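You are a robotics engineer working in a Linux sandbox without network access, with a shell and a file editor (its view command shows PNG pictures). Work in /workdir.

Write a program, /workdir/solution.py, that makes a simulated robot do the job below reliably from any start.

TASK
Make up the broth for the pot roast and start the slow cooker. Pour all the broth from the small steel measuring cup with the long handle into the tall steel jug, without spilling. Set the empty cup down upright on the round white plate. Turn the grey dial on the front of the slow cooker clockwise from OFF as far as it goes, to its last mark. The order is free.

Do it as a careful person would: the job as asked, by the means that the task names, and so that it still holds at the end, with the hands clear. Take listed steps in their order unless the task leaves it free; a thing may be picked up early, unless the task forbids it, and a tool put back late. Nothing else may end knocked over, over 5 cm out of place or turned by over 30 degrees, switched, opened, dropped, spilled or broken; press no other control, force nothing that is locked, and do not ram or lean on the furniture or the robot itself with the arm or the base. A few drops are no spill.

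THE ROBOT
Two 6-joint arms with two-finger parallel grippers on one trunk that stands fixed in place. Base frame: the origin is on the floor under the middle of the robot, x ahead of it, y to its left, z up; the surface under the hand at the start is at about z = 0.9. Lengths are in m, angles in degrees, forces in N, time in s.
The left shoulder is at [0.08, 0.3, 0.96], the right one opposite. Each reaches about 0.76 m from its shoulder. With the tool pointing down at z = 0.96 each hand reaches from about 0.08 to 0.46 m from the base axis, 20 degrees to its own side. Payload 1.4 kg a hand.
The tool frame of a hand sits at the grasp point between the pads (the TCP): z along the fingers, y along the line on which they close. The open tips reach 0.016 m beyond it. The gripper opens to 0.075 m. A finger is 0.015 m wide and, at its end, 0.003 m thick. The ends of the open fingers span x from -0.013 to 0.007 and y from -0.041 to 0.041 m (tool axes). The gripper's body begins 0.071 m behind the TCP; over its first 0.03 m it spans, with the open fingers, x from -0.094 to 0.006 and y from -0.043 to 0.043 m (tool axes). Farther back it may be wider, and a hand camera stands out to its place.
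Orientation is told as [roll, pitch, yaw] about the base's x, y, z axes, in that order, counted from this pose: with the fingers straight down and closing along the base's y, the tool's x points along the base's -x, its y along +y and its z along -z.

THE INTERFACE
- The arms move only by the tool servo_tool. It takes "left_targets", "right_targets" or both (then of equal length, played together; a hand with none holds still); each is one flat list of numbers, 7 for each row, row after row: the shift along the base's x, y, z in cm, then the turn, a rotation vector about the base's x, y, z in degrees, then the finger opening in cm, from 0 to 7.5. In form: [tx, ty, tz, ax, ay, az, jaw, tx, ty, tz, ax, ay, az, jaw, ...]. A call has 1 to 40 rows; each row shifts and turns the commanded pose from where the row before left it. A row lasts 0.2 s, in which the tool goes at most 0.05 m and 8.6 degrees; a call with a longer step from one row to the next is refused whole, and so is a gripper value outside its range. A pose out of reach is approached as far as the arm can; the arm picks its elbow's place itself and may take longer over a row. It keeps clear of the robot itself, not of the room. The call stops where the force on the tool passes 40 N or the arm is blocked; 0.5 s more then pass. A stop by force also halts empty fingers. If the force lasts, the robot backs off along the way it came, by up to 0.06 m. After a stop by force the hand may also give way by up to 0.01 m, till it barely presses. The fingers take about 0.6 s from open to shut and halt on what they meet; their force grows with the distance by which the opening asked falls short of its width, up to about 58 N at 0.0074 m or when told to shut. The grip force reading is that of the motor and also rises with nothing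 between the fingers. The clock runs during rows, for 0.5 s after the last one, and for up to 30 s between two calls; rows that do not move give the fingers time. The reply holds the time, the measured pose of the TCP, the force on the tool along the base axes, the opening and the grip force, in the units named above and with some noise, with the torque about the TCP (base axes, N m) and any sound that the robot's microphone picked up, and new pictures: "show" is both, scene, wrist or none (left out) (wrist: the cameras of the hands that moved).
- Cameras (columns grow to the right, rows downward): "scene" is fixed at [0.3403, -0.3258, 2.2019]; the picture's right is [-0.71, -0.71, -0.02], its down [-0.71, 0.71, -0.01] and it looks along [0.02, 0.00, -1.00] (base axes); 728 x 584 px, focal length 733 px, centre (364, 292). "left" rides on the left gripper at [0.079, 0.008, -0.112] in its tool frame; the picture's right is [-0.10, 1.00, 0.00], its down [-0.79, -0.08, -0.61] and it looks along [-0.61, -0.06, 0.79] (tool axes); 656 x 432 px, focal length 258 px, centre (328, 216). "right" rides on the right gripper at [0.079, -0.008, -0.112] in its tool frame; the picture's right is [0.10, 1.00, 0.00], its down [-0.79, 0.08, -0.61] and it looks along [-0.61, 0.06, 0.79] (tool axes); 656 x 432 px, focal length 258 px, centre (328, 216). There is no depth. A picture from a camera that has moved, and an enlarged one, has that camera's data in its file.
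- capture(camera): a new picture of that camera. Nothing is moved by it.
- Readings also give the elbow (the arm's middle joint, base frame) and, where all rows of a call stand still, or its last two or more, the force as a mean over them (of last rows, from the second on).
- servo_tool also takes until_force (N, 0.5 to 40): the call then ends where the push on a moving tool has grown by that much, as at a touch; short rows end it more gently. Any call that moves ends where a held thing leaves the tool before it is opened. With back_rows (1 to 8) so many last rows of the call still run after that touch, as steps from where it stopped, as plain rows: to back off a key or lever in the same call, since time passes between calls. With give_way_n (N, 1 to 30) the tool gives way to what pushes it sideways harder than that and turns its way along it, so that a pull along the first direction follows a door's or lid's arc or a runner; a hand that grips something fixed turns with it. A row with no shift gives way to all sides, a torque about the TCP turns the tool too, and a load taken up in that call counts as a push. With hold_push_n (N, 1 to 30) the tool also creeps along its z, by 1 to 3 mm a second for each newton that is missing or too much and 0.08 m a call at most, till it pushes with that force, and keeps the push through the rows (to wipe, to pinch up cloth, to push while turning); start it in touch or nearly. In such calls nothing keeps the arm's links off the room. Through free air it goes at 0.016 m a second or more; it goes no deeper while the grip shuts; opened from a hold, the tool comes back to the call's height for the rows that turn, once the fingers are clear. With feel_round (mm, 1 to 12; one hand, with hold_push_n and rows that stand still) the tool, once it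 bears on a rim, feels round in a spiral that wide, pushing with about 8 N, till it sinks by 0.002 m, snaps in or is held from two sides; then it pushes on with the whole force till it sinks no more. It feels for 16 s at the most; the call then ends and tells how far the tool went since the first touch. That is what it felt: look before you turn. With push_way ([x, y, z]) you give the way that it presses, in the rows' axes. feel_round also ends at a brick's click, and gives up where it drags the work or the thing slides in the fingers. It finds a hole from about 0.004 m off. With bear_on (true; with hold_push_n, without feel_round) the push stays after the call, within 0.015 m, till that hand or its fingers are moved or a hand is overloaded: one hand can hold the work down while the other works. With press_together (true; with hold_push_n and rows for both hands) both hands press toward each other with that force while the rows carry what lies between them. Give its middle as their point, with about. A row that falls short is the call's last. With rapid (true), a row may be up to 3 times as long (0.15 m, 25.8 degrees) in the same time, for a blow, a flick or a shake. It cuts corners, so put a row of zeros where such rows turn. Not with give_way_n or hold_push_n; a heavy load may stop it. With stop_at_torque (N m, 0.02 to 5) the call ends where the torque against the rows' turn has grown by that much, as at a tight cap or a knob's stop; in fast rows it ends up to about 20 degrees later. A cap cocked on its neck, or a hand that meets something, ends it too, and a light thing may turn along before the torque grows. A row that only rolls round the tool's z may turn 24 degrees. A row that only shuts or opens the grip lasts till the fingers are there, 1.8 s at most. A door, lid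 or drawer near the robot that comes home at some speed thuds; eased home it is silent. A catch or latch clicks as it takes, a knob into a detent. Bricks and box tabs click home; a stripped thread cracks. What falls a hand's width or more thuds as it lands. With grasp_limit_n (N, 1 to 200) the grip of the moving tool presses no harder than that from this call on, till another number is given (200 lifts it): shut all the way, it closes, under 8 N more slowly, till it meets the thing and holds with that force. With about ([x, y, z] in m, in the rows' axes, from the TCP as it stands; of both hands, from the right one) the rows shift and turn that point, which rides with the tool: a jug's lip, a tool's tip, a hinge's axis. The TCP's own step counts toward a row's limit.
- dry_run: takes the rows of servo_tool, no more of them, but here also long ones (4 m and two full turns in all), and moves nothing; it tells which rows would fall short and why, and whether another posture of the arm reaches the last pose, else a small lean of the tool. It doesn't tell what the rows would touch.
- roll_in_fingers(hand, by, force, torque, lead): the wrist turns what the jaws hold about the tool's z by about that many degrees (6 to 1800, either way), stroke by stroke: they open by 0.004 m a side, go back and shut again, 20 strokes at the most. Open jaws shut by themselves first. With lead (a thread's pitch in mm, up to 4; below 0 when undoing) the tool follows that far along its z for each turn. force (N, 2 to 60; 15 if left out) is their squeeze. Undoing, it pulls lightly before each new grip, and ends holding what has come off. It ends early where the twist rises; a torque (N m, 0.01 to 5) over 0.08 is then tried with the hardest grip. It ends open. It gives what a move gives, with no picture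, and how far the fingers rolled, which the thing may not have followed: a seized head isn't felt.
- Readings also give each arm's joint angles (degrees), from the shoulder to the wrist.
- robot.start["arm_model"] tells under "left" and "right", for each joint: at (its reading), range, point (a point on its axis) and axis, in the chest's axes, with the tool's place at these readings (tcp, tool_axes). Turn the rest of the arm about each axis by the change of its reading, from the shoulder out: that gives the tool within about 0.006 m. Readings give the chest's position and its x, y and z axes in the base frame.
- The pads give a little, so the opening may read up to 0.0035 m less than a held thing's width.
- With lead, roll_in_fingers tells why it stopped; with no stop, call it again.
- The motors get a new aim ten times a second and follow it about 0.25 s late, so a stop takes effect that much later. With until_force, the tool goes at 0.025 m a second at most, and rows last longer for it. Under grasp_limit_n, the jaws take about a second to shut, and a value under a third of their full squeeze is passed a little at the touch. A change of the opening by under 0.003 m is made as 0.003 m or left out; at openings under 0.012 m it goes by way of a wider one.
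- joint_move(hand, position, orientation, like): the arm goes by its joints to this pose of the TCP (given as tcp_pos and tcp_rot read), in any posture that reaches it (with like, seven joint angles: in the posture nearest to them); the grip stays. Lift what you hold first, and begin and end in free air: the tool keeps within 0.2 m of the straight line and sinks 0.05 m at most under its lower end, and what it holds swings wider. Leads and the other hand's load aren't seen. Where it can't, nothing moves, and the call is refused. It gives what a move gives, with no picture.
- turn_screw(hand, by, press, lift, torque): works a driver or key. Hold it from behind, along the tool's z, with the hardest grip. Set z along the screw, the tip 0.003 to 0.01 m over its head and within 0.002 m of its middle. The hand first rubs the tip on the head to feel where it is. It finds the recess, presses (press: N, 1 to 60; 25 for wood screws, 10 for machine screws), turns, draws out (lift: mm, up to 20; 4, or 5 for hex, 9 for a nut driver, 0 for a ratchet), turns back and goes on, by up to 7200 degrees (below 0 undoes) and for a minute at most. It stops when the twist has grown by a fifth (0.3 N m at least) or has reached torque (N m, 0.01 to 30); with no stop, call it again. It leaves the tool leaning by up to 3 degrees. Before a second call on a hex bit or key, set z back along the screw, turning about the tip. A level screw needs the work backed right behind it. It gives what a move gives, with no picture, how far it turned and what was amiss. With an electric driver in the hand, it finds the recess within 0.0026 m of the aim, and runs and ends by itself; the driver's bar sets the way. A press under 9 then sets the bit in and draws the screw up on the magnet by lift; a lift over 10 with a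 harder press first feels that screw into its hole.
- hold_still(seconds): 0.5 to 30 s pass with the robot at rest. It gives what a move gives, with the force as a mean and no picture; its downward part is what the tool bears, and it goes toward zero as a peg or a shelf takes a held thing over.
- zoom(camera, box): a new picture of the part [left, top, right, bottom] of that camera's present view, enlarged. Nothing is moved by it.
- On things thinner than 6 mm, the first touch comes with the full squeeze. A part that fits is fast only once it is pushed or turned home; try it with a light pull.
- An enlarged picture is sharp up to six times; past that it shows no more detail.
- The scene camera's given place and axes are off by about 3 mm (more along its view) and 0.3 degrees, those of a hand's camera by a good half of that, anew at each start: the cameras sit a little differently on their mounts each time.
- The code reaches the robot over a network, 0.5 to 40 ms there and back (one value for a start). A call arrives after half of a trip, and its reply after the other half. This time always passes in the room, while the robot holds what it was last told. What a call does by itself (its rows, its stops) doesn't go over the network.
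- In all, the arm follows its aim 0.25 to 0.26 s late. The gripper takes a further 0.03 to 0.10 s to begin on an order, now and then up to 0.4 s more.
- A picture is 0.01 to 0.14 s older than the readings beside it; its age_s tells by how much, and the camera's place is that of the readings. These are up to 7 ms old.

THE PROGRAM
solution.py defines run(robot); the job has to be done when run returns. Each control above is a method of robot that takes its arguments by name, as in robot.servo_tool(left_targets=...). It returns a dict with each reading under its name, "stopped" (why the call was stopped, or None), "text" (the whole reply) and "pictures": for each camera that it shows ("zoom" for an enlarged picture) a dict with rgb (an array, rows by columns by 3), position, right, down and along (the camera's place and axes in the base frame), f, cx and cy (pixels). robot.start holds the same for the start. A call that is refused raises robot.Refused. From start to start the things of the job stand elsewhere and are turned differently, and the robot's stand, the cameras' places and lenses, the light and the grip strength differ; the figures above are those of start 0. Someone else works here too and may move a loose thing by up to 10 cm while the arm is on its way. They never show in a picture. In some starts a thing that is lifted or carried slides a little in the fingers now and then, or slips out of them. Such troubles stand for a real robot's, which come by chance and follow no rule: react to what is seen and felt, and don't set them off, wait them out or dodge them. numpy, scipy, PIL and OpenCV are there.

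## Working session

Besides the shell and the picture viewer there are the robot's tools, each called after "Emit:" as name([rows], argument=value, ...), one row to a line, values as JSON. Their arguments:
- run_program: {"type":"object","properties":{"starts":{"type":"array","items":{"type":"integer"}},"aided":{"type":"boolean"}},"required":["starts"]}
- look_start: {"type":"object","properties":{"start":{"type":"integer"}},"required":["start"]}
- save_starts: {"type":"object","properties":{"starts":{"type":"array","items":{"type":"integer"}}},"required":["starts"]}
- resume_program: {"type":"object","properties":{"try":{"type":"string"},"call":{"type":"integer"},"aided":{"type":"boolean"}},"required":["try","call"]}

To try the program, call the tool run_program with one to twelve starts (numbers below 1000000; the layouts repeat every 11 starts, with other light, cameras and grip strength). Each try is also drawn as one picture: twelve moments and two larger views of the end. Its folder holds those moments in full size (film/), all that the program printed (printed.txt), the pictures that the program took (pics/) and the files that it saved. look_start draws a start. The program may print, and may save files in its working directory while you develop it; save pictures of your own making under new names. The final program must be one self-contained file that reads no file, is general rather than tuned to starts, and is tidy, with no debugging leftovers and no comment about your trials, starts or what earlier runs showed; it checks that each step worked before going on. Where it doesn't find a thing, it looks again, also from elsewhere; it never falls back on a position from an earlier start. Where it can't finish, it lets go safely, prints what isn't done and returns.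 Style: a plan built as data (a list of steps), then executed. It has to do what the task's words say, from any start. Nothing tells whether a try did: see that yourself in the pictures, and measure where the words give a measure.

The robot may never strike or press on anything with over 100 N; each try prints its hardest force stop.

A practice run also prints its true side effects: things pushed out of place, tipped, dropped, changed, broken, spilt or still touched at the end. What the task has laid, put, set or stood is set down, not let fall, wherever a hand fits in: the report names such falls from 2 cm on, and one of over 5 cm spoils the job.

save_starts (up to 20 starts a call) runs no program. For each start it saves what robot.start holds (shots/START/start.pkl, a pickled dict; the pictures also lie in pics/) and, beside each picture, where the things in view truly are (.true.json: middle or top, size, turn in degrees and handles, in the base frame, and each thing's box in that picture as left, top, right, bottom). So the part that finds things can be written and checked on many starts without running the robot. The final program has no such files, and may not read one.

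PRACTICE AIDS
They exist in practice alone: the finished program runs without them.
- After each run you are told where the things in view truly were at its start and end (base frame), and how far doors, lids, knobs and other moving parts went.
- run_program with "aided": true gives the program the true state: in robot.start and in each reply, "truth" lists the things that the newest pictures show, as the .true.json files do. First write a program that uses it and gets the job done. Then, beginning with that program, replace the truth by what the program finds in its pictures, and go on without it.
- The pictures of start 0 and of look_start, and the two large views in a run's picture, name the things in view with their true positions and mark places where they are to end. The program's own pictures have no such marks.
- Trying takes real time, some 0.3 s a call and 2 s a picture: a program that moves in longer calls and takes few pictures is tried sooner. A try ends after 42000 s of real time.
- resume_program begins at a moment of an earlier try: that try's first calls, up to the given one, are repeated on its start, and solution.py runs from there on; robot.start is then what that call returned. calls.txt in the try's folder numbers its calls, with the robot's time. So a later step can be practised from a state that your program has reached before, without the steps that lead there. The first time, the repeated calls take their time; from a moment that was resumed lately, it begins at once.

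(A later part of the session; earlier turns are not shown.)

```bash
cd /workdir && ls && wc -l src/*.py dev/*.py && cat build.sh && cat src/a_geometry.py src/b_vision.py
```

```text
build.sh
dev
final.py
m.png
m0.png
m1.png
pics
runs
shots
solution.py
src
src_edge
start0
tab.py
   129 src/a_geometry.py
   301 src/b_vision.py
   139 src/c_model.py
   283 src/d_planning.py
   101 src/e_motion.py
   367 src/f_job.py
    42 dev/col.py
    28 dev/e1.py
    28 dev/e2.py
    27 dev/e3.py
    28 dev/e4.py
     8 dev/e5.py
    77 dev/fake.py
    20 dev/grid.py
    26 dev/grips.py
    39 dev/kin.py
    24 dev/m1.py
    32 dev/m2.py
    13 dev/mont.py
    11 dev/ov.py
    47 dev/p1.py
    19 dev/p2.py
    20 dev/p3.py
    35 dev/probe.py
    24 dev/s1.py
    19 dev/sv.py
     9 dev/t1.py
    12 dev/t2.py
    11 dev/t3.py
    14 dev/t4.py
    64 dev/trace.py
    16 dev/v1.py
    20 dev/v2.py
    12 dev/v3.py
    43 dev/xlib.py
  2088 total
#!/bin/sh
cd /workdir
for f in src/*.py; do cat $f; [ $f = src/f_job.py ] || echo; done > final.py
cat final.py "$@" > solution.py
python3 -c "import ast;ast.parse(open('/workdir/solution.py').read())"
"""Pour the broth into the jug, set the cup on the plate and turn the slow cooker to its last mark.

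Things are found by matching their outlines in the pictures. Every move is checked against the
arm's reach and against the things on the counter before it is made. The job itself is the list
PLAN at the end of the file. Lengths are in metres and angles in degrees, in the base frame.
"""
import itertools
from dataclasses import dataclass, replace

import cv2
import numpy as np
from scipy import ndimage, optimize
from scipy.spatial.transform import Rotation

# ---------------------------------------------------------------------------- sizes

COUNTER = 0.9
CUP_R, CUP_H, HANDLE_END = 0.0385, 0.051, 0.125
JUG_R, JUG_H = 0.0525, 0.127
PLATE_R, PLATE_H, PLATE_FLOOR = 0.099, 0.02, 0.006
DIAL_Z, DIAL_R, DISC_TOP, RIB_TOP = 0.972, 0.021, 0.008, 0.024
DIAL_OFF, DIAL_LAST = -60.0, 60.0
CROCK_AT, CROCK_AXES, CROCK_TOP = (0.15, -0.042), (0.144, 0.173), 1.1

X, Y, Z = np.eye(3)
FINGERS_DOWN = np.diag([-1.0, 1.0, -1.0])


class Trouble(Exception):
    """A step did not work out."""


# ---------------------------------------------------------------------------- geometry

def unit(v):
    return v / np.linalg.norm(v, axis=-1, keepdims=True)


def turn(axis, angle):
    """Rotation matrix (or a stack of them) about a unit axis."""
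    a = np.radians(angle)[..., None, None]
    cross = np.cross(np.eye(3), axis)
    return np.eye(3) + np.sin(a) * cross + (1 - np.cos(a)) * (cross @ cross)


def rotvec(R):
    return Rotation.from_matrix(R).as_rotvec(degrees=True)


def from_rotvec(v):
    return Rotation.from_rotvec(v, degrees=True).as_matrix()


def heading(angle):
    a = np.radians(angle)
    return np.stack([np.cos(a), np.sin(a), 0 * a], -1)


def bearing(v):
    return np.degrees(np.arctan2(v[..., 1], v[..., 0]))


def wrap(angle):
    return (angle + 180.0) % 360.0 - 180.0


def flat(v):
    return v * np.array([1.0, 1.0, 0.0])


def tool_axes(lean, azimuth, roll=0.0):
    """The tool leaning from straight down toward an azimuth, then rolled about its own z."""
    return turn(Z, azimuth) @ turn(-Y, lean) @ FINGERS_DOWN @ turn(Z, roll)


class Pose:
    """A place and its axes, or a stack of them."""

    def __init__(self, p, R=np.eye(3)):
        shape = np.broadcast_shapes(np.shape(p)[:-1], np.shape(R)[:-2])
        self.p, self.R = np.broadcast_to(p, (*shape, 3)), np.broadcast_to(R, (*shape, 3, 3))

    def __matmul__(self, other):
        return Pose(self.p + np.einsum('...ij,...j->...i', self.R, other.p), self.R @ other.R)

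    def __getitem__(self, index):
        return Pose(self.p[index], self.R[index])

    def inverse(self):
        back = np.swapaxes(self.R, -1, -2)
        return Pose(-np.einsum('...ij,...j->...i', back, self.p), back)

    def shifted(self, by):
        return Pose(self.p + by, self.R)

    def moved(self, by):
        """The pose after a shift and a turn."""
        return Pose(self.p + by[:3], from_rotvec(by[3:]) @ self.R)

    def carry(self, points):
        return self.p[..., None, :] + points @ np.swapaxes(self.R, -1, -2)

    @property
    def yaw(self):
        return float(bearing(self.R[:, 0]))


def upright(p, yaw=0.0):
    return Pose(p, turn(Z, yaw))


def stack(poses):
    return Pose(np.array([pose.p for pose in poses]), np.array([pose.R for pose in poses]))


def difference(a, b):
    """The shift and the turn from pose a to pose b."""
    return np.r_[b.p - a.p, rotvec(b.R @ a.R.T)]


def between(a, b, pivot, step=0.035, sweep=7.5):
    """Poses along the way from a to b that swings round an upright axis, without a itself."""
    first, last = (float(bearing(pose.p - pivot)) for pose in (a, b))
    near, far = upright(pivot, first).inverse() @ a, upright(pivot, last).inverse() @ b
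    swing, spin = wrap(last - first), rotvec(far.R @ near.R.T)
    length = np.hypot(np.linalg.norm(far.p - near.p), np.radians(swing) * (near.p[0] + far.p[0]) / 2)
    count = int(np.ceil(max(1, length / step, np.linalg.norm(spin + swing * Z) / sweep)))
    return [upright(pivot, first + t * swing) @ Pose(near.p + t * (far.p - near.p), from_rotvec(t * spin) @ near.R)
            for t in np.arange(1, count + 1) / count]

# ---------------------------------------------------------------------------- outlines
# An outline is an array of short segments, N x 2 x 3, in a thing's own frame. The cup's and the
# jug's frames lie in the middle of the rim with x along the handle. The cooker's frame lies at
# the foot of the dial with x pointing into the cooker.

def line(*corners, step=0.004):
    corners = np.array(corners, float)
    parts = [np.linspace(a, b, max(2, int(np.linalg.norm(b - a) / step) + 1))
             for a, b in zip(corners, corners[1:])]
    return np.concatenate([np.stack([part[:-1], part[1:]], 1) for part in parts])


def oval(a, b, centre=(0, 0, 0), count=60):
    points = heading(np.linspace(0, 360, count + 1)) * [a, b, 0] + centre
    return np.stack([points[:-1], points[1:]], 1)


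CUP_RIM = oval(CUP_R, CUP_R)
CUP_HANDLE = line((0.045, 0.0083, -0.002), (0.085, 0.0087, -0.001), (0.116, 0.01, 0), (0.123, 0.006, 0),
                  (HANDLE_END, 0, 0),
                  (0.123, -0.006, 0), (0.116, -0.01, 0), (0.085, -0.0087, -0.001), (0.045, -0.0083, -0.002))
CUP_OUTLINE = np.concatenate([CUP_RIM, CUP_HANDLE])
JUG_RIM = oval(JUG_R, JUG_R)
JUG_HANDLE = line((0.058, 0, -0.014), (0.083, 0, -0.014), (0.091, 0, -0.024), step=0.002)
PLATE_RIM = oval(PLATE_R, PLATE_R)
CROCK_RIM = np.concatenate([oval(CROCK_AXES[0] - inset, CROCK_AXES[1] - inset,
                                 (*CROCK_AT, CROCK_TOP - DIAL_Z), 120) for inset in (0, 0.016)])
PANEL_TOP = line((0, 0.035, 0.051), (0, -0.12, 0.051), step=0.002)
JUG_OUTLINE = np.concatenate([JUG_RIM, JUG_HANDLE[::3]])


def on_panel(radius, left, up, out, count):
    return oval(radius, radius, count=count)[..., ::-1] + [-out, left, up]


PANEL = np.concatenate([
    on_panel(DIAL_R, 0, 0, 0.002, 40), on_panel(DIAL_R - 0.001, 0, 0, DISC_TOP, 30),
    on_panel(0.0062, -0.064, -0.009, 0.001, 16), on_panel(0.0062, -0.103, -0.009, 0.001, 16),
    line((0, -0.0475, 0.008), (0, -0.0475, 0.029), (0, -0.118, 0.029), (0, -0.118, 0.008), (0, -0.0475, 0.008),
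         step=0.006),
    line((0.002, -0.12, 0.0515), (0.002, 0.035, 0.0515), step=0.008),
    line((0.002, 0.0395, 0.046), (0.002, 0.0395, -0.035), step=0.008)])
POINTER = np.array([(-RIB_TOP, 0, up) for up in np.linspace(0.006, 0.016, 6)])
RIB = np.concatenate([line((-out, side, -0.017), (-out, side, 0.017))
                      for side in (-0.0058, 0.0058) for out in (DISC_TOP, RIB_TOP - 0.002)])


# ---------------------------------------------------------------------------- pictures

def pick(layer, uv):
    """A layer's values at pixel places; zero outside the picture."""
    where = (uv.reshape(-1, 2) - 0.5).astype(np.float32)
    count = len(where)
    where = np.pad(where, ((0, -count % 128), (0, 0))).reshape(-1, 128, 2)
    values = cv2.remap(layer, where, None, cv2.INTER_LINEAR)
    return values.reshape(-1, *layer.shape[2:])[:count].reshape(*uv.shape[:-1], *layer.shape[2:])


def edge_field(rgb, blur):
    """The way in which edges run at each pixel, as a doubled angle, weighted by their strength."""
    image = cv2.GaussianBlur(np.sqrt(rgb.astype(np.float32) / 255), (0, 0), max(0.8, 0.5 * blur))
    gx, gy = (cv2.Sobel(image, cv2.CV_32F, *order) * (max(0.8, 0.5 * blur) / 8) for order in ((1, 0), (0, 1)))
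    xx, yy, xy = ((a * b).mean(-1) for a, b in ((gx, gx), (gy, gy), (gx, gy)))
    power = xx + yy
    field = np.dstack([yy - xx, -2 * xy]) / (np.sqrt(power * (power + 0.03 ** 2)) + 1e-9)[..., None]
    return cv2.GaussianBlur(field, (0, 0), 0.7 * blur)


class View:
    """A picture with its camera, whose given place may be corrected."""

    def __init__(self, picture, correction=upright(np.zeros(3))):
        self.rgb = np.ascontiguousarray(picture['rgb'])
        self.eye = correction.carry(np.array([picture['position']], float))[0]
        self.axes = np.array([picture[key] for key in ('right', 'down', 'along')], float) @ correction.R.T
        self.f = picture['f']
        self.centre = np.array([picture['cx'], picture['cy']], float)
        self.size = np.array(self.rgb.shape[1::-1])
        self.fields = {}

    def project(self, points):
        local = (points - self.eye) @ self.axes.T
        return self.centre + self.f * local[..., :2] / np.maximum(local[..., 2:], 1e-3)

    def scale(self, point):
        """Pixels to the metre at a point."""
        return self.f / max(1e-3, (point - self.eye) @ self.axes[2])

    def sees(self, points, border=2):
        uv = self.project(points)
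        return ((uv > border) & (uv < self.size - border)).all(-1)

    def colours(self, points):
        return pick(self.rgb, self.project(points)).astype(float)

    def support(self, segments, blur):
        """How well the picture's edges follow each segment, from -1 to 1."""
        if blur not in self.fields:
            self.fields[blur] = edge_field(self.rgb, blur)
        ends = self.project(segments)
        run = ends[..., 1, :] - ends[..., 0, :]
        field = pick(self.fields[blur], ends.mean(-2))
        u, v = run[..., 0], run[..., 1]
        return (field[..., 0] * (u * u - v * v) + field[..., 1] * 2 * u * v) / (u * u + v * v + 1e-9)

    def match(self, outline, pose, blur=1.5):
        """The mean support for an outline at a pose, or at each of a stack of poses."""
        points = pose.carry(outline.reshape(-1, 3))
        return self.support(points.reshape(*points.shape[:-2], -1, 2, 3), blur).mean(-1)

    def box(self, point, reach):
        """The part of the picture that shows all within reach of a point."""
        half = np.minimum(reach * self.scale(point) * self.size / self.size.min(), self.size / 2)
        middle = np.clip(self.project(point), half, self.size - half)
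        return [int(round(value)) for value in (*(middle - half), *(middle + half))]


class TopView:
    """A picture redrawn as a map of the level plane at height z."""
    STEP = 0.002

    def __init__(self, view, z, low=(0.05, -1.1), high=(1.1, 0.8)):
        xs, ys = (np.arange(a, b, self.STEP) for a, b in zip(low, high))
        self.points = np.stack(np.broadcast_arrays(xs[None, :], ys[:, None], z), -1)
        uv = (view.project(self.points) - 0.5).astype(np.float32)
        self.rgb = cv2.remap(view.rgb, uv, None, cv2.INTER_LINEAR, borderMode=cv2.BORDER_REPLICATE)
        self.seen = view.sees(self.points)

    def peaks(self, score, count, apart=0.03):
        score = np.where(self.seen, score, -np.inf)
        tops = np.argwhere(self.seen & (score == ndimage.maximum_filter(score, int(apart / self.STEP))))
        tops = tops[np.argsort(-score[tuple(tops.T)])[:count]]
        return list(self.points[tuple(tops.T)])

    def rings(self, radius, count):
        """The likeliest middles of circles of this radius."""
        field = edge_field(self.rgb, 1.2) * self.seen[..., None]
        r = radius / self.STEP
        v, u = np.mgrid[-int(r) - 3:int(r) + 4, -int(r) - 3:int(r) + 4]
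        band, angle = np.exp(-(np.hypot(u, v) - r) ** 2), 2 * np.arctan2(v, u)
        score = sum(cv2.filter2D(field[..., k], -1, (-band * wave(angle)).astype(np.float32))
                    for k, wave in enumerate((np.cos, np.sin)))
        return self.peaks(score, count)


def is_broth(rgb):
    r, g, b = np.moveaxis(rgb + 1.0, -1, 0)
    return (r > 25) & (r > 1.25 * g) & (r > 1.5 * b) & (g > 0.3 * r) & (g > 1.05 * b)


def disc(radius, z=0.0):
    return np.concatenate([oval(r, r, (0, 0, z), 16)[:, 0] for r in np.linspace(0.3, 0.85, 4) * radius])


def climb(score, size, count):
    """The point near zero where a score of `count` numbers is highest."""
    simplex = np.vstack([np.zeros(count), size * np.eye(count)])
    return optimize.minimize(lambda x: -score(x), np.zeros(count), method='Nelder-Mead',
                             options=dict(initial_simplex=simplex, xatol=0.02 * size, fatol=1e-4,
                                          maxfev=120 * count)).x


def settle(view, outline, pose, slack=0.004):
    """Slide and turn a pose on its level plane till the outline fits best."""
    def moved(x):
        return Pose(pose.p + [x[0], x[1], 0], turn(Z, 600 * x[2]) @ pose.R)

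    for blur in (max(2.0, round(0.7 * slack * view.scale(pose.p))), 1.5):
        pose = moved(climb(lambda x: view.match(outline, moved(x), blur), 1.5 * blur / view.scale(pose.p), 3))
    return pose


# ---------------------------------------------------------------------------- finding things
# Each finder gives a pose and a figure of merit, or None.

YAWS = np.arange(-180.0, 180.0, 2.0)


def likeliest(found, least):
    found = max(found, key=lambda item: item[1], default=None)
    return found if found and found[1] >= least else None


def find_cup(view, z=COUNTER + CUP_H, **area):
    found = []
    for place in TopView(view, z, **area).rings(CUP_R, 8):
        place = settle(view, CUP_RIM, upright(place)).p
        along = view.match(CUP_HANDLE, upright(place, YAWS), max(1.5, round(0.002 * view.scale(place))))
        cup = settle(view, CUP_OUTLINE, upright(place, YAWS[along.argmax()]))
        rim, handle = view.match(CUP_RIM, cup), view.match(CUP_HANDLE, cup)
        broth = is_broth(view.colours(cup.carry(disc(CUP_R)))).mean()
        found.append((cup, min(rim, handle) + 0.2 * broth))
    return likeliest(found, 0.0)


def find_rim(view, near):
    """The rim of a cup that is held close to a known place."""
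    top = TopView(view, near[2], near[:2] - 0.075, near[:2] + 0.075)
    rims = [settle(view, CUP_RIM, upright(place)) for place in top.rings(CUP_R, 3)]
    return likeliest([(rim, view.match(CUP_RIM, rim)) for rim in rims if np.linalg.norm(rim.p - near) < 0.03], 0.0)


def find_jug(view, **area):
    found = []
    for place in TopView(view, COUNTER + JUG_H, **area).rings(JUG_R, 8):
        jug = settle(view, JUG_RIM, upright(place))
        broth = is_broth(view.colours(jug.carry(disc(JUG_R)))).mean()
        around = is_broth(view.colours(jug.carry(oval(1.25 * JUG_R, 1.25 * JUG_R)[:, 0]))).mean()
        found.append((jug, view.match(JUG_RIM, jug) * min(1.0, 3 * broth) * (1 - around)))
    found = likeliest(found, 0.0)
    if found:
        place = found[0].p
        jugs = upright(place, YAWS)
        bar = [np.max([view.colours(jugs.carry(JUG_HANDLE[:, 0] + (side + dy) * Y)).mean(-1)
                       for dy in np.linspace(-0.003, 0.003, 7)], 0) for side in (0, -0.012, 0.012)]
        gleam = np.clip(np.log((bar[0] + 10) / (np.maximum(bar[1], bar[2]) + 10)), -0.5, 0.5).mean(-1)
        edges = view.match(JUG_HANDLE, jugs, max(1.5, round(0.003 * view.scale(place))))
        return upright(place, YAWS[ndimage.gaussian_filter1d(gleam + edges, 1, mode='wrap').argmax()]), found[1]


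def find_plate(view, **area):
    found = []
    for place in TopView(view, COUNTER + PLATE_H, **area).rings(PLATE_R, 5):
        plate = settle(view, PLATE_RIM, upright(place))
        inside, outside = (np.median(view.colours(plate.carry(oval(r, r)[:, 0])).min(-1))
                           for r in (0.85 * PLATE_R, 1.12 * PLATE_R))
        found.append((plate, view.match(PLATE_RIM, plate) * (inside - outside) / (inside + 1)))
    return likeliest(found, 0.0)


def find_cooker(view, **area):
    """The dial shows as a small pale spot on a dark ground, with the crock's rim behind it."""
    top = TopView(view, DIAL_Z + 0.005, **area)
    pale = np.sqrt(top.rgb.min(-1).astype(np.float32) / 255)
    spot = cv2.GaussianBlur(pale, (0, 0), 4) - cv2.GaussianBlur(pale, (0, 0), 14)
    outline = np.concatenate([CROCK_RIM, PANEL_TOP])
    stew = oval(CROCK_AXES[0] - 0.035, CROCK_AXES[1] - 0.035, (*CROCK_AT, 1.06 - DIAL_Z))[:, 0]
    found = []
    for place in top.peaks(spot, 25):
        inner, ground = (view.colours(place + oval(r, r)[:, 0]).min(-1) for r in (0.007, 0.032))
        contrast = 1 - np.percentile(ground, 75) / (np.percentile(inner, 25) + 1)
        if contrast > 0.25:
            cookers = Pose(place - 0.005 * Z + 0.011 * heading(YAWS), turn(Z, YAWS))
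            segments = cookers.carry(outline.reshape(-1, 3)).reshape(len(YAWS), -1, 2, 3)
            rim = view.support(segments, 2.5).sum(-1) / (view.sees(segments[:, :, 0]).sum(-1) + 40)
            points = cookers.carry(stew)
            broth = (is_broth(view.colours(points)).sum(-1) + 1) / (view.sees(points).sum(-1) + 2)
            merit = rim * np.sqrt(broth) * contrast
            found.append((cookers[merit.argmax()], merit.max()))
    return likeliest(found, 0.0)


def sight(view, outline, thing, tcp, spread=0.036):
    """Where a thing seems to lie for a hand whose readings are off, and how well its outline fits."""
    along = unit(thing.p - view.eye)
    right = unit(np.cross(view.axes[1], along))
    frame = np.array([right, np.cross(along, right), 2.5 * along])
    pixel = 1 / view.scale(thing.p)

    def moved(start, x):
        return Pose(start.p + x[:3] @ frame, from_rotvec(1200 * x[3:]) @ start.R)

    def merit(pose, blur):
        slip = pose.p + pose.R @ thing.R.T @ (tcp - thing.p) - tcp
        odd = slip @ slip / 0.015 ** 2 + (3 - np.trace(pose.R @ thing.R.T)) / np.radians(5) ** 2
        return view.match(outline, pose, blur) - 0.008 * odd

    coarse = max(2.0, round(0.0018 / pixel))
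    sideways = np.arange(-spread, spread + 1e-4, 0.003)
    steps = np.stack(np.meshgrid(sideways, sideways, np.arange(-0.012, 0.0121, 0.004), indexing='ij'), -1)
    scores = view.match(outline, Pose(thing.p + steps @ frame, thing.R), coarse)
    tops = np.argwhere(scores == ndimage.maximum_filter(scores, 3))
    found = []
    for index in tops[np.argsort(-scores[tuple(tops.T)])[:3]]:
        pose = thing.shifted(steps[tuple(index)] @ frame)
        for blur in (coarse, max(1.5, round(0.4 * coarse))):
            pose = moved(pose, climb(lambda x: merit(moved(pose, x), blur), 1.5 * blur * pixel, 6))
        found.append((pose, merit(pose, blur)))
    return likeliest(found, -1)


def dial_angle(view, cooker):
    """The pointer's angle, clockwise from straight up."""
    angles = np.arange(-90.0, 91.0, 1.0)
    dials = cooker @ Pose(np.zeros(3), turn(X, angles))
    red = 0
    for side in (-0.0008, 0, 0.0008):
        r, g, b = np.moveaxis(view.colours(dials.carry(POINTER + side * Y)) + 10, -1, 0)
        red = red + np.clip(np.log(r / np.maximum(g, b)), 0, 0.6).mean(-1)
    merit = red + view.match(RIB, dials, max(1.5, round(0.0008 * view.scale(cooker.p))))
    return angles[merit.argmax()], merit.max()



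def clutter(view, place):
    """The share of the counter round a place that stands out from the rest of it."""
    rings = np.concatenate([oval(r, r)[:, 0] for r in np.linspace(0.01, 0.08, 8)])
    points = flat(place) + COUNTER * Z + rings
    colours = np.sqrt(view.colours(points)[view.sees(points)] / 255)
    return float((np.abs(colours - np.median(colours, 0)).max(-1) > 0.15).mean()) if len(colours) else 0.0
```

```bash
cd /workdir && cat src/c_model.py src/d_planning.py
```

```text
# ---------------------------------------------------------------------------- the arms and what is in their way
# Bodies are sets of balls, N x 4: middle and radius.

SIDES = {'left': 1, 'right': -1}
SWIVEL = {side: np.array([0.06, 0.3 * sign, 0.96]) for side, sign in SIDES.items()}
SHOULDER, UPPER_ARM, FOREARM, WRIST, HAND, HAND_OFFSET = 0.02, 0.264, 0.2522, 0.074, 0.1663, 0.044
FOREARM_BEND = 13.8
JOINT_LOW = np.array([-140.0, -88.0, 0.0, -88.0, -88.0, -118.0])
JOINT_HIGH = np.array([140.0, 118.0, 175.0, 88.0, 88.0, 118.0])
TIP, WIDE_OPEN = 0.016, 0.075
RISK_SCALE, TOO_RISKY = 0.008, 1.5


def balls(points, radius):
    return np.column_stack([points, np.full(len(points), radius)])


def can_balls(radius, height):
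    return np.concatenate([balls(oval(radius - 0.003, radius - 0.003, (0, 0, -down), 14)[:, 0], 0.004)
                           for down in (0.004, height / 2, height - 0.004)])


HANDLE_BALLS = balls(np.linspace(0.06 * X, 0.118 * X, 4), 0.008)
CUP_BALLS = np.concatenate([can_balls(CUP_R, CUP_H), HANDLE_BALLS])
JUG_BALLS = np.concatenate([can_balls(JUG_R, JUG_H), balls([(0.09, 0, -down) for down in (0.025, 0.055, 0.085)], 0.009)])


def hand_balls(jaw):
    parts = []
    for z, back in ((0.013, -0.014), (0.002, -0.02), (-0.01, -0.027), (-0.025, -0.037), (-0.04, -0.051), (-0.06, -0.076)):
        half = 0.0015 + 0.11 * (TIP - z)
        for side in (-1, 1):
            y = side * (jaw / 2 + half)
            parts.append(balls(np.linspace((back + half, y, z), (0.007 - half, y, z), 2 + int(-back / 0.03)), half))
    width = max(0.043, jaw / 2 + 0.022) - 0.013
    parts.append(balls([(x, y, -0.086) for x in (-0.081, -0.044, -0.006) for y in (-width, 0, width)], 0.016))
    parts.append(balls([(-0.044, 0, z) for z in (-0.125, -0.16, -0.2)], 0.033))
    parts.append(balls([(x, 0, -0.124) for x in (0.01, 0.035, 0.06)], 0.009))
    parts.append(balls([(0.089, 0, -0.124)], 0.018))
    return np.concatenate(parts)


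def posture(side, tool):
    """The joint angles for a tool pose, the reach that is left, and points along the arm."""
    x, z = tool.R[..., 0], tool.R[..., 2]
    wrist = tool.p - HAND * z - HAND_OFFSET * x
    out = unit(flat(wrist - SWIVEL[side]))

    def outward(v):
        return (v * out).sum(-1)

    def link(pitch):
        return out * np.sin(pitch)[..., None] + Z * np.cos(pitch)[..., None]

    pitch = np.arctan2(outward(z), z[..., 2]) % (2 * np.pi)
    shoulder, forearm_end = SWIVEL[side] + SHOULDER * out, wrist - WRIST * link(pitch)
    span = forearm_end - shoulder
    length = np.linalg.norm(span, axis=-1)
    bend = np.arccos(np.clip((length ** 2 - UPPER_ARM ** 2 - FOREARM ** 2) / (2 * UPPER_ARM * FOREARM), -1, 1))
    lift = np.arctan2(outward(span), span[..., 2]) - np.arctan2(FOREARM * np.sin(bend),
                                                                UPPER_ARM + FOREARM * np.cos(bend))
    unrolled = link(pitch + np.pi / 2)
    angles = np.degrees(np.stack([
        np.arctan2(out[..., 1], out[..., 0]), lift, bend, pitch - lift - bend,
        np.arcsin(np.clip((z * np.cross(Z, out)).sum(-1), -1, 1)),
        np.arctan2((x * np.cross(z, unrolled)).sum(-1), (x * unrolled).sum(-1))], -1))
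    elbow = shoulder + UPPER_ARM * link(lift)
    limbs = np.stack([forearm_end + share * (elbow - forearm_end) for share in (0, 0.25, 0.5, 0.75, 1)], -2)
    return angles + FOREARM_BEND * np.array([0, 0, 1, -1, 0, 0]), UPPER_ARM + FOREARM - length, limbs


def joint_effects(side, tool, point):
    """How a point on the tool shifts and turns for a degree at each joint."""
    x, z = tool.R[:, 0], tool.R[:, 2]
    wrist, limbs = tool.p - HAND * z - HAND_OFFSET * x, posture(side, tool)[2]
    across = unit(np.cross(Z, wrist - SWIVEL[side]))
    axes = np.array([Z, across, across, across, unit(np.cross(across, z)), z])
    pivots = np.array([SWIVEL[side], SWIVEL[side], limbs[-1], limbs[0], wrist, wrist])
    return np.hstack([np.radians(np.cross(axes, point - pivots)), axes]).T


def to_box(points, low, high):
    beyond = np.maximum(np.array(low) - points, points - np.array(high))
    return np.linalg.norm(np.maximum(beyond, 0), axis=-1) + np.minimum(beyond.max(-1), 0)


def to_round(points, inner, outer):
    """The distance to an upright ring wall with its top at the origin."""
    radius, up = np.hypot(points[..., 0], points[..., 1]), points[..., 2]
    out = np.maximum(inner - radius, radius - outer)
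    return np.hypot(np.maximum(out, 0), np.maximum(up, 0)) + np.minimum(np.maximum(out, up), 0)


def to_back(points):
    """The cooker, and beside it the back of the counter with its dishes and the board."""
    return np.minimum(to_box(points, (0, -2, -1), (2, 2, CROCK_TOP + 0.01 - DIAL_Z)),
                      to_box(points, (-0.07, 0.2, -1), (2, 2, COUNTER + 0.02 - DIAL_Z)))


SHAPES = {
    'cooker': to_back,
    'dial': lambda p: to_box(p, (-RIB_TOP, -DIAL_R, -DIAL_R), (0, DIAL_R, DIAL_R)),
    'jug': lambda p: np.minimum(to_round(p, JUG_R - 0.002, JUG_R),
                                to_box(p, (JUG_R, -0.007, -0.1), (0.098, 0.007, -0.008))),
    'cup': lambda p: np.minimum(to_round(p, -1, CUP_R), to_box(p, (0, -0.01, -0.003), (HANDLE_END, 0.01, 0))),
    'plate': lambda p: to_round(p, 0.6 * PLATE_R, PLATE_R),
}


def without(scene, *names):
    """A scene is a dict of poses by name."""
    return {name: pose for name, pose in scene.items() if name not in names}


def danger(margin):
    return np.exp(-np.maximum(margin, -0.05) / RISK_SCALE)


def exposure(scene, middles, radii):
    """How near balls come to the counter and the things on it: 1 at a touch, less with room."""
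    total = danger((middles[..., 2] - COUNTER - radii).min(-1))
    for name, pose in scene.items():
        total = total + danger((SHAPES[name](pose.inverse().carry(middles)) - radii).min(-1))
    return total


def body_risk(scene, body, pose):
    return exposure(scene, pose.carry(body[:, :3]), body[:, 3])


def arm_risk(scene, side, tool, jaw, load=np.zeros((0, 4))):
    """The same for an arm with its load, together with how near it comes to the ends of its reach."""
    angles, slack, limbs = posture(side, tool)
    spare = np.minimum(angles - JOINT_LOW, JOINT_HIGH - angles).min(-1)
    body = np.concatenate([hand_balls(jaw), load])
    middles = np.concatenate([tool.carry(body[:, :3]), limbs], -2)
    radii = np.concatenate([body[:, 3], np.full(limbs.shape[-2], 0.045)])
    return danger(slack - 0.003) + danger(0.002 * (spare - 2)) + exposure(scene, middles, radii)

# ---------------------------------------------------------------------------- choosing how to do things
# The planners try many ways at once and keep the one with the least risk.

CUP_JAW, JUG_JAW, DIAL_JAW = 0.036, 0.045, 0.036
HOVER, JUG_LIFT = 0.06, 0.018
DIAL_OVERTURN, DIAL_SQUEEZE, FULL_TILT = 12.0, 35, 112.0
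# The fingers lie flat on and under the handle, with the cup on the side of the hand's camera.
CUP_GRIPS = [Pose(np.array([0.102, 0, -0.001]), tool_axes(90.0, 180.0 - sense * skew, 90.0 * sense))
             for sense in (-1, 1) for skew in range(-20, 121, 10)]


@dataclass(frozen=True)
class Option:
    """A way to do something: with which arm, the tool's pose on the thing, and the thing's poses."""
    risk: float
    cost: float
    side: str
    grip: Pose
    path: Pose


def best_of(risks, bother, side, grip, paths):
    costs = risks + np.ravel(bother)
    best = costs.argmin()
    return Option(risks[best], costs[best], side, grip, paths[best])


def safest(options, what):
    options = [option for option in options if option.risk < TOO_RISKY]
    if not options:
        raise Trouble(f'there is no safe way to {what}')
    return min(options, key=lambda option: option.cost)


def grid(*axes):
    """Every combination of the values, as columns that broadcast against a path."""
    return [values.reshape(-1, 1).astype(float) for values in np.meshgrid(*axes, indexing='ij')]


def facing(side, point):
    return float(bearing(point - SWIVEL[side]))


def raised(pose, by):
    return pose.shifted(np.asarray(by)[..., None] * Z)


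def withdrawn(tool):
    """A little up and back from where the tool is at work."""
    return tool.shifted(0.035 * Z - 0.04 * tool.R[..., 2])


def plan_route(scene, side, start, goal, jaw, load=np.zeros((0, 4))):
    """Poses along a way that goes up, across above everything, and down again."""
    def corner(pose, height, inward):
        back = unit(flat(pose.p - SWIVEL[side]))
        return pose.shifted(max(0.0, height - pose.p[2]) * Z - inward * back)

    routes = []
    for height, first, last in itertools.product((1.1, 1.14, 1.19), (0, 0.05, 0.1, 0.16), (0, 0.05, 0.1, 0.16)):
        corners = [start, corner(start, height, first), corner(goal, height, last), goal]
        way = [pose for a, b in zip(corners, corners[1:]) if np.abs(difference(a, b)).max() > 1e-6
               for pose in between(a, b, SWIVEL[side])] or [goal]
        risks = arm_risk(scene, side, stack(way), jaw, load)
        routes.append((risks.max() + risks.mean() + 0.2 * (first + last + height), risks.max(), way))
    _, risk, way = min(routes, key=lambda route: route[0])
    if risk > max(TOO_RISKY, 1.5 * float(arm_risk(scene, side, start, jaw, load))):
        raise Trouble(f'the {side} arm has no free way')
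    return way


def plan_park(scene, view, side, rank=0):
    """A pose of rest that hides little from the scene camera; a higher rank gives another one."""
    swings = np.array([60.0, 90.0, 30.0, 115.0, 5.0])
    azimuths = SIDES[side] * swings
    tools = Pose(SWIVEL[side] + 0.22 * heading(azimuths) + 0.16 * Z, tool_axes(42.0, azimuths))
    body = view.project(np.concatenate([tools.carry(hand_balls(WIDE_OPEN)[:, :3]), posture(side, tools)[2]], -2))
    cost = 0.001 * np.abs(swings - 60) + arm_risk(scene, side, tools, WIDE_OPEN)
    for pose in scene.values():
        apart = np.linalg.norm(body - view.project(pose.p), axis=-1).min(-1) / view.scale(pose.p)
        cost = cost + np.maximum(0.22 - apart, 0) * 5
    return tools[np.argsort(cost)[rank]]


def on_dial(cooker, angles):
    return cooker @ Pose(np.zeros(3), turn(X, angles))


def plan_dial(scene):
    """The fingers take the dial's rib with the hand tilted toward the pointer, which keeps the camera
    off the counter."""
    angles = np.r_[DIAL_OFF, np.linspace(DIAL_OFF, DIAL_LAST + DIAL_OVERTURN, 12), DIAL_LAST]
    away = np.r_[HOVER, np.zeros(12), HOVER]
    dials = on_dial(scene['cooker'], angles) @ Pose(-away[:, None] * X)
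    options = []
    for side, tilt in itertools.product(SIDES, (17, 18.5, 20, 23, 26)):
        axes = tool_axes(90.0 - tilt, 0.0)
        grip = Pose(-0.012 * X - axes @ (-0.003, 0, TIP), axes)
        risk = arm_risk(without(scene, 'dial'), side, dials @ grip, DIAL_JAW).max()
        options.append(Option(risk, risk + 0.01 * abs(tilt - 20), side, grip, dials))
    return safest(options, 'reach the dial')


def jug_way(scene, place):
    """The jug's poses on its way to a place, if need be round the dial, and their risk."""
    jug, outward = scene['jug'], -scene['cooker'].R[:, 0]
    ways = []
    for away in (0.0, 0.02, 0.04):
        corners = [jug.p, jug.p + away * outward, place + away * outward, place]
        way = Pose(np.concatenate([np.linspace(a, b, 6) for a, b in zip(corners, corners[1:])]), jug.R)
        ways.append((body_risk(without(scene, 'jug'), JUG_BALLS, raised(way, 0.04)).max() + 2 * away, way))
    return min(ways, key=lambda item: item[0])


def plan_jug_move(scene, place):
    """The jug is pinched by its rim and moved to a place without turning it. Gives each arm's option."""
    jug, rest = scene['jug'], without(scene, 'jug')
    crowding, way = jug_way(scene, place)
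    ends = way[[0, 0, -1, -1]]
    options = []
    for side in SIDES:
        swing, lean, flank = grid(np.arange(-40, 41, 10), (35, 42, 48, 54, 60), (-90, 90))
        azimuth = facing(side, (jug.p + place) / 2) + swing - jug.yaw
        grips = Pose(JUG_R * heading(azimuth + flank) + 0.00015 * lean[..., None] * heading(azimuth) - 0.012 * Z,
                     tool_axes(lean, azimuth))
        taking = arm_risk({**rest, 'jug': ends}, side, raised(ends, [0, HOVER, 0, HOVER]) @ grips, JUG_JAW).max(-1)
        carrying = arm_risk(rest, side, raised(way[1::2], JUG_LIFT) @ grips, 0.005).max(-1)
        best = best_of(np.maximum(taking, carrying) + crowding, 0.002 * (np.abs(swing) + np.abs(lean - 45)), side, None, grips)
        options.append(replace(best, grip=best.path[0], path=way))
    return options


def plan_room(scene, view):
    """A bare place for the jug beside the way to the dial, or None if it is not in the way."""
    dial, jug = plan_dial(without(scene, 'jug')), scene['jug']
    tools = dial.path @ dial.grip

    def hindrance(place):
        there = {'jug': Pose(place, jug.R)}
        return (arm_risk(there, dial.side, tools, DIAL_JAW) - arm_risk({}, dial.side, tools, DIAL_JAW)).max()

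    def bother(place):
        hidden = not view.sees(Pose(place).carry(JUG_RIM[:, 0])).all()
        return np.linalg.norm(place - jug.p) + jug_way(scene, place)[0] + 0.5 * hidden + 0.2 * clutter(view, place)

    if hindrance(jug.p) < danger(0.02):
        return None
    places = scene['cooker'].carry(np.array([(-out, left, jug.p[2] - DIAL_Z) for out in (0.13, 0.165, 0.2)
                                             for left in np.arange(-0.33, 0.34, 0.03)]))
    places = sorted((place for place in places if hindrance(place) < danger(0.035)), key=bother)[:8]
    return safest([replace(move, cost=move.cost + 2 * bother(place))
                   for place in places for move in plan_jug_move(scene, place)], 'move the jug aside').path.p[-1]


def dipped(tool):
    """A level tool pointed a little downward, which lifts the hand's body off the counter."""
    return tool @ Pose(np.zeros(3), turn(X, 6.0 * tool.R[..., 2, 1]))


def cup_approach(tool):
    """The tool's poses on its way to a cup's handle: above, before and at it."""
    tool = dipped(tool)
    before = tool.shifted(-0.055 * unit(flat(tool.R[..., 2])))
    return [raised(before, HOVER), before, tool]


def grasp_risk(scene, side, grip, cups):
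    """The risk of coming to the handle of cups that stand at these poses, or of leaving it."""
    return np.max([arm_risk({**scene, 'cup': cups}, side, tool, CUP_JAW) for tool in cup_approach(cups @ grip)], 0)


def held_toward(grip, place, azimuth):
    """The poses of a level cup for a tool that points toward an azimuth."""
    return upright(place, azimuth - bearing(grip.R[:, 2]))


def pouring(jug, grip, azimuth, tilt):
    """The cup's poses while the wrist rolls to tip it over.

    Some broth runs down the wall and drips off the bottom edge, so lip and bottom edge are both
    kept over the jug's mouth.
    """
    spout = unit(flat(grip.R[:, 0]))
    level = held_toward(grip, jug.p, azimuth)
    ahead = 0.5 * CUP_H * np.sin(np.radians(tilt)) - 0.011
    above = 0.02 + CUP_H * np.maximum(np.cos(np.radians(tilt)), 0)
    lip = Pose(ahead[:, None] * spout + above[:, None] * Z, turn(np.cross(Z, spout), tilt))
    return level @ lip @ Pose(-CUP_R * spout)


def plan_pour(scene, side, grip):
    swing, = grid(np.arange(-70, 71, 10))
    cups = pouring(scene['jug'], grip, facing(side, scene['jug'].p) + swing, np.linspace(0, FULL_TILT, 29))
    risks = arm_risk(without(scene, 'cup'), side, cups[:, ::4] @ grip, 0.003)
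    risks = risks + body_risk(without(scene, 'cup', 'jug'), CUP_BALLS, cups[:, ::4])
    return best_of(risks.max(-1), 0.001 * np.abs(swing), side, grip, cups)


def plan_serve(scene, side, grip):
    """The cup stands in the plate's middle, or a little toward the hand if that keeps it off the rim."""
    swing, aside = (column[:, 0] for column in grid(np.arange(-70, 71, 10), (0, 0.012)))
    middle = scene['plate'].p + (PLATE_FLOOR + CUP_H - PLATE_H) * Z
    toward_hand = unit(flat(grip.carry(np.array([[0, 0, -0.08]]))[0]))
    cups = held_toward(grip, middle, facing(side, middle) + swing) @ Pose(aside[:, None] * toward_hand)
    return best_of(grasp_risk(scene, side, grip, cups), 0.001 * np.abs(swing) + 10 * aside, side, grip, cups)


def plan_fetch(scene, full):
    """The arm and grip for the cup. The path is the pose in which the cup has to stand for that.

    After pouring, a cup that this grip can't get to the plate is set down and taken anew.
    """
    cup = scene['cup']
    swings = np.arange(-180.0, 180.0, 10.0)
    cups = upright(cup.p, cup.yaw + swings)
    crowding = body_risk(without(scene, 'cup'), HANDLE_BALLS, cups)
    options = []
    for side, grip in itertools.product(SIDES, CUP_GRIPS):
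        risks = grasp_risk(scene, side, grip, cups)
        if risks.min() < TOO_RISKY:
            serve = plan_serve(scene, side, grip)
            use = plan_pour(scene, side, grip) if full else serve
            risks = np.where(swings, ndimage.maximum_filter1d(risks, 3, mode='wrap') + crowding, risks)
            bother = np.where(swings, 0.8 + 0.001 * np.abs(swings), 0)
            best = best_of(risks, bother + use.cost + full * min(serve.cost, 1.3), side, grip, cups)
            options.append(replace(best, risk=max(best.risk, use.risk)))
    return safest(options, 'take the cup where it has to go')


def plan_look(scene, side, axes):
    """A pose with these axes from which the hand's camera sees the whole cup."""
    height, back = (column[:, 0] for column in grid((0.09, 0.115, 0.14), (0.05, 0.075)))
    middle = scene['cup'].carry(0.045 * X[None])[0]
    tools = Pose(middle + height[:, None] * Z - back[:, None] * unit(flat(axes[:, 2])), axes)
    return tools[np.argmin(arm_risk(scene, side, tools, CUP_JAW) + 2 * (height + back))]


def finger_pusher(axes):
    """The tool's pose from the middle of the shut fingers where they cross the handle's level."""
    ends = np.array([(x, y, TIP) for x in (0.007, -0.013) for y in (-0.003, 0.003)])
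    runs = np.array([(x, y, -1.0) for x in (0.0, -0.53) for y in (-0.22, 0.22)])
    ends, runs = (Pose(np.zeros(3), axes).carry(points) for points in (ends, runs))
    level = ends[..., 2].min(-1, keepdims=True) + 0.016
    corners = ends + runs * (np.maximum(level - ends[..., 2], 0) / np.maximum(runs[..., 2], 0.2))[..., None]
    return Pose(-flat(corners.mean(-2)) - level * Z, axes)


def plan_stroke(scene, target):
    """A push with the shut fingertips that swings the cup's handle toward a yaw. The path is the tool's."""
    cup, rest = scene['cup'], without(scene, 'cup')
    options = []
    for side, sense in itertools.product(SIDES, (-1, 1)):
        left = sense * (target - cup.yaw) % 360
        swept = body_risk(rest, HANDLE_BALLS, upright(cup.p, cup.yaw + sense * np.linspace(0, left, 20))).max()
        if swept > TOO_RISKY or np.linalg.norm(cup.p - SWIVEL[side]) > 0.85:
            continue
        full = left / np.ceil(left / 100)
        swing, lean, roll, out, lead, stroke = grid((-24, -12, 0, 12, 24), (30, 42, 52, 58, 63, 68), np.arange(-90, 91, 30),
                                                    (0.085, 0.1), (20, 25, 32), sorted({min(full, 40), full}))
        angles = cup.yaw + sense * (np.linspace(0, 1, 5) * (stroke - 14 + lead) - lead)
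        axes = tool_axes(lean, facing(side, cup.p + 0.1 * heading(cup.yaw)) + swing, roll)
        tools = Pose(cup.p + out[..., None] * heading(angles)) @ finger_pusher(axes)
        ahead = {**rest, 'cup': upright(cup.p, angles + sense * np.where(np.arange(5), 40, lead))}
        risks = swept + np.maximum(arm_risk(ahead, side, tools, 0.0).max(-1),
                                   arm_risk(scene, side, withdrawn(tools[:, [0, -1]]), 0.0).max(-1))
        bother = 0.001 * (np.abs(swing) + lean + 2 * max(left - 180, 0)) + 4 * (0.1 - out) + 0.2 * (stroke < full)
        options.append(best_of(risks, bother, side, None, tools))
    return safest(options, "swing the cup's handle")


def plan_rest(scene, side, grip, full):
    """A place on the counter for the held cup from which an arm can take it on."""
    rest = without(scene, 'cup')
    out, left, swing = (column[:, 0] for column in grid((0.17, 0.22), np.arange(-0.3, 0.61, 0.05), (-50, -25, 0, 25, 50)))
    places = scene['cooker'].carry(np.column_stack([-out, left, 0 * out + COUNTER + CUP_H - DIAL_Z]))
    cups = held_toward(grip, places, bearing(places - SWIVEL[side]) + swing)
    onward = [grasp_risk(rest, other, its_grip, cups) + (plan_pour if full else plan_serve)(scene, other, its_grip).cost
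              for other, its_grip in itertools.product(SIDES, CUP_GRIPS[2::5])]
    crowding = body_risk(rest, CUP_BALLS, raised(cups, 0.04))
    crowding = crowding + danger(np.linalg.norm(flat(places - scene['plate'].p), axis=-1) - PLATE_R - CUP_R - 0.01)
    risks = grasp_risk(rest, side, grip, cups) + crowding
    return safest([best_of(risks, 0.4 * np.minimum(np.min(onward, 0), 3), side, grip, cups)], 'set the cup down')
```

```bash
cd /workdir && cat src/e_motion.py
```

```text
# ---------------------------------------------------------------------------- moving an arm

ROW_TIME, ROWS_A_CALL = 0.2, 40
BRISK, STEADY, GENTLE = (0.2, 40.0), (0.09, 20.0), (0.035, 12.0)


class Arm:
    """A soft arm. `goal` is where its tool should be and `pose` where it is reckoned to be.

    `bias` is what the joints' readings and the scene camera's place are off by, as far as the hand's
    camera has shown it. `windup` is what has been added to the command to make up for friction and
    a load's weight.
    """
    BIAS_SPREAD = np.array([1.0, 1.2, 1.5, 2.5, 2.5, 3.0, 0.006, 0.006, 0.001])
    SIGHT_SPREAD = np.array([0.0005, 0.0005, 0.0005, 1.2, 1.2, 1.2])

    def __init__(self, robot, side):
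        self.robot, self.side, self.jaw, self.bias = robot, side, WIDE_OPEN, np.zeros(9)
        self.read(robot.start)
        self.start_afresh()

    def read(self, reply):
        axes = Rotation.from_euler('xyz', reply[f'{self.side}_tcp_rot'], degrees=True).as_matrix() @ FINGERS_DOWN
        self.reading = Pose(np.array(reply[f'{self.side}_tcp_pos']), axes)
        self.gap = reply[f'{self.side}_finger_gap']

    def start_afresh(self):
        self.goal, self.windup = self.pose, np.zeros(6)

    def effects(self, reading, point):
        return np.hstack([joint_effects(self.side, reading, point), np.eye(6, 3)])

    def error(self, reading):
        return self.effects(reading, reading.p) @ self.bias

    @property
    def pose(self):
        return self.reading.moved(self.error(self.reading))

    def aim(self, pose):
        """What the arm reads when its tool is at a pose."""
        return pose.moved(-self.error(pose.moved(-self.error(pose))))

    def learn(self, seeming, real):
        """Put the likeliest share of the blame on each joint for a thing seen off its place."""
        effects = self.effects(self.reading, self.reading.p + seeming.p - self.pose.p)
        spread = effects * self.BIAS_SPREAD ** 2
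        expected = spread @ effects.T + np.diag(self.SIGHT_SPREAD ** 2)
        self.bias = self.bias + spread.T @ np.linalg.solve(expected, difference(seeming, real))
        self.start_afresh()

    def send(self, moves, pace=GENTLE, pause=0, **options):
        """Make moves, each a shift and a turn, at no more than a pace of metres and degrees a second."""
        rows = []
        for move in moves:
            count = int(np.ceil(max(np.linalg.norm(move[:3]) / pace[0], np.linalg.norm(move[3:]) / pace[1], 1e-6) / ROW_TIME))
            rows += [np.r_[100 * move[:3] / count, move[3:] / count, 100 * self.jaw]] * count
        rows += [np.r_[np.zeros(6), 100 * self.jaw]] * pause
        for first in range(0, len(rows), ROWS_A_CALL):
            targets = np.concatenate(rows[first:first + ROWS_A_CALL]).tolist()
            reply = self.robot.servo_tool(**{f'{self.side}_targets': targets}, show='none', **options)
            self.read(reply)
            if reply['stopped']:
                self.start_afresh()
                raise Trouble(f"the {self.side} arm was stopped: {reply['stopped']}")

    def follow(self, poses, pace=GENTLE, pause=0):
        aims = [self.aim(pose) for pose in (self.goal, *poses)]
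        self.goal = poses[-1]
        self.send([difference(a, b) for a, b in zip(aims, aims[1:])], pace, pause)

    def reach(self, goal, pace=GENTLE, tries=3):
        """Go to a pose and work off what the arm falls short by."""
        self.follow([goal], pace)
        for _ in range(tries):
            miss = difference(self.pose, goal)
            if np.linalg.norm(miss[:3]) < 0.0025 and np.linalg.norm(miss[3:]) < 1.2:
                return
            self.windup = self.windup + miss
            self.send([miss])
        if np.linalg.norm(goal.p - self.pose.p) > 0.025:
            raise Trouble(f'the {self.side} hand does not get to its place')

    def grip(self, jaw, force=200):
        self.jaw = jaw
        self.send([], pause=3, grasp_limit_n=force)

    def set_down(self, goal):
        """Lower a load till what is under it bears it."""
        self.reach(raised(goal, 0.016), tries=2)
        self.goal = raised(goal, 0.006)
        self.send([-self.windup - np.r_[0.01 * Z, np.zeros(3)]])
        self.windup = np.zeros(6)
        for _ in range(12):
            before = self.pose.p[2]
            self.follow([raised(self.goal, -0.005)])
            if before - self.pose.p[2] < 0.002 and self.pose.p[2] - self.goal.p[2] > 0.008:
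                self.follow([raised(self.goal, 0.006)])
                return
        raise Trouble('nothing takes the load over')
```

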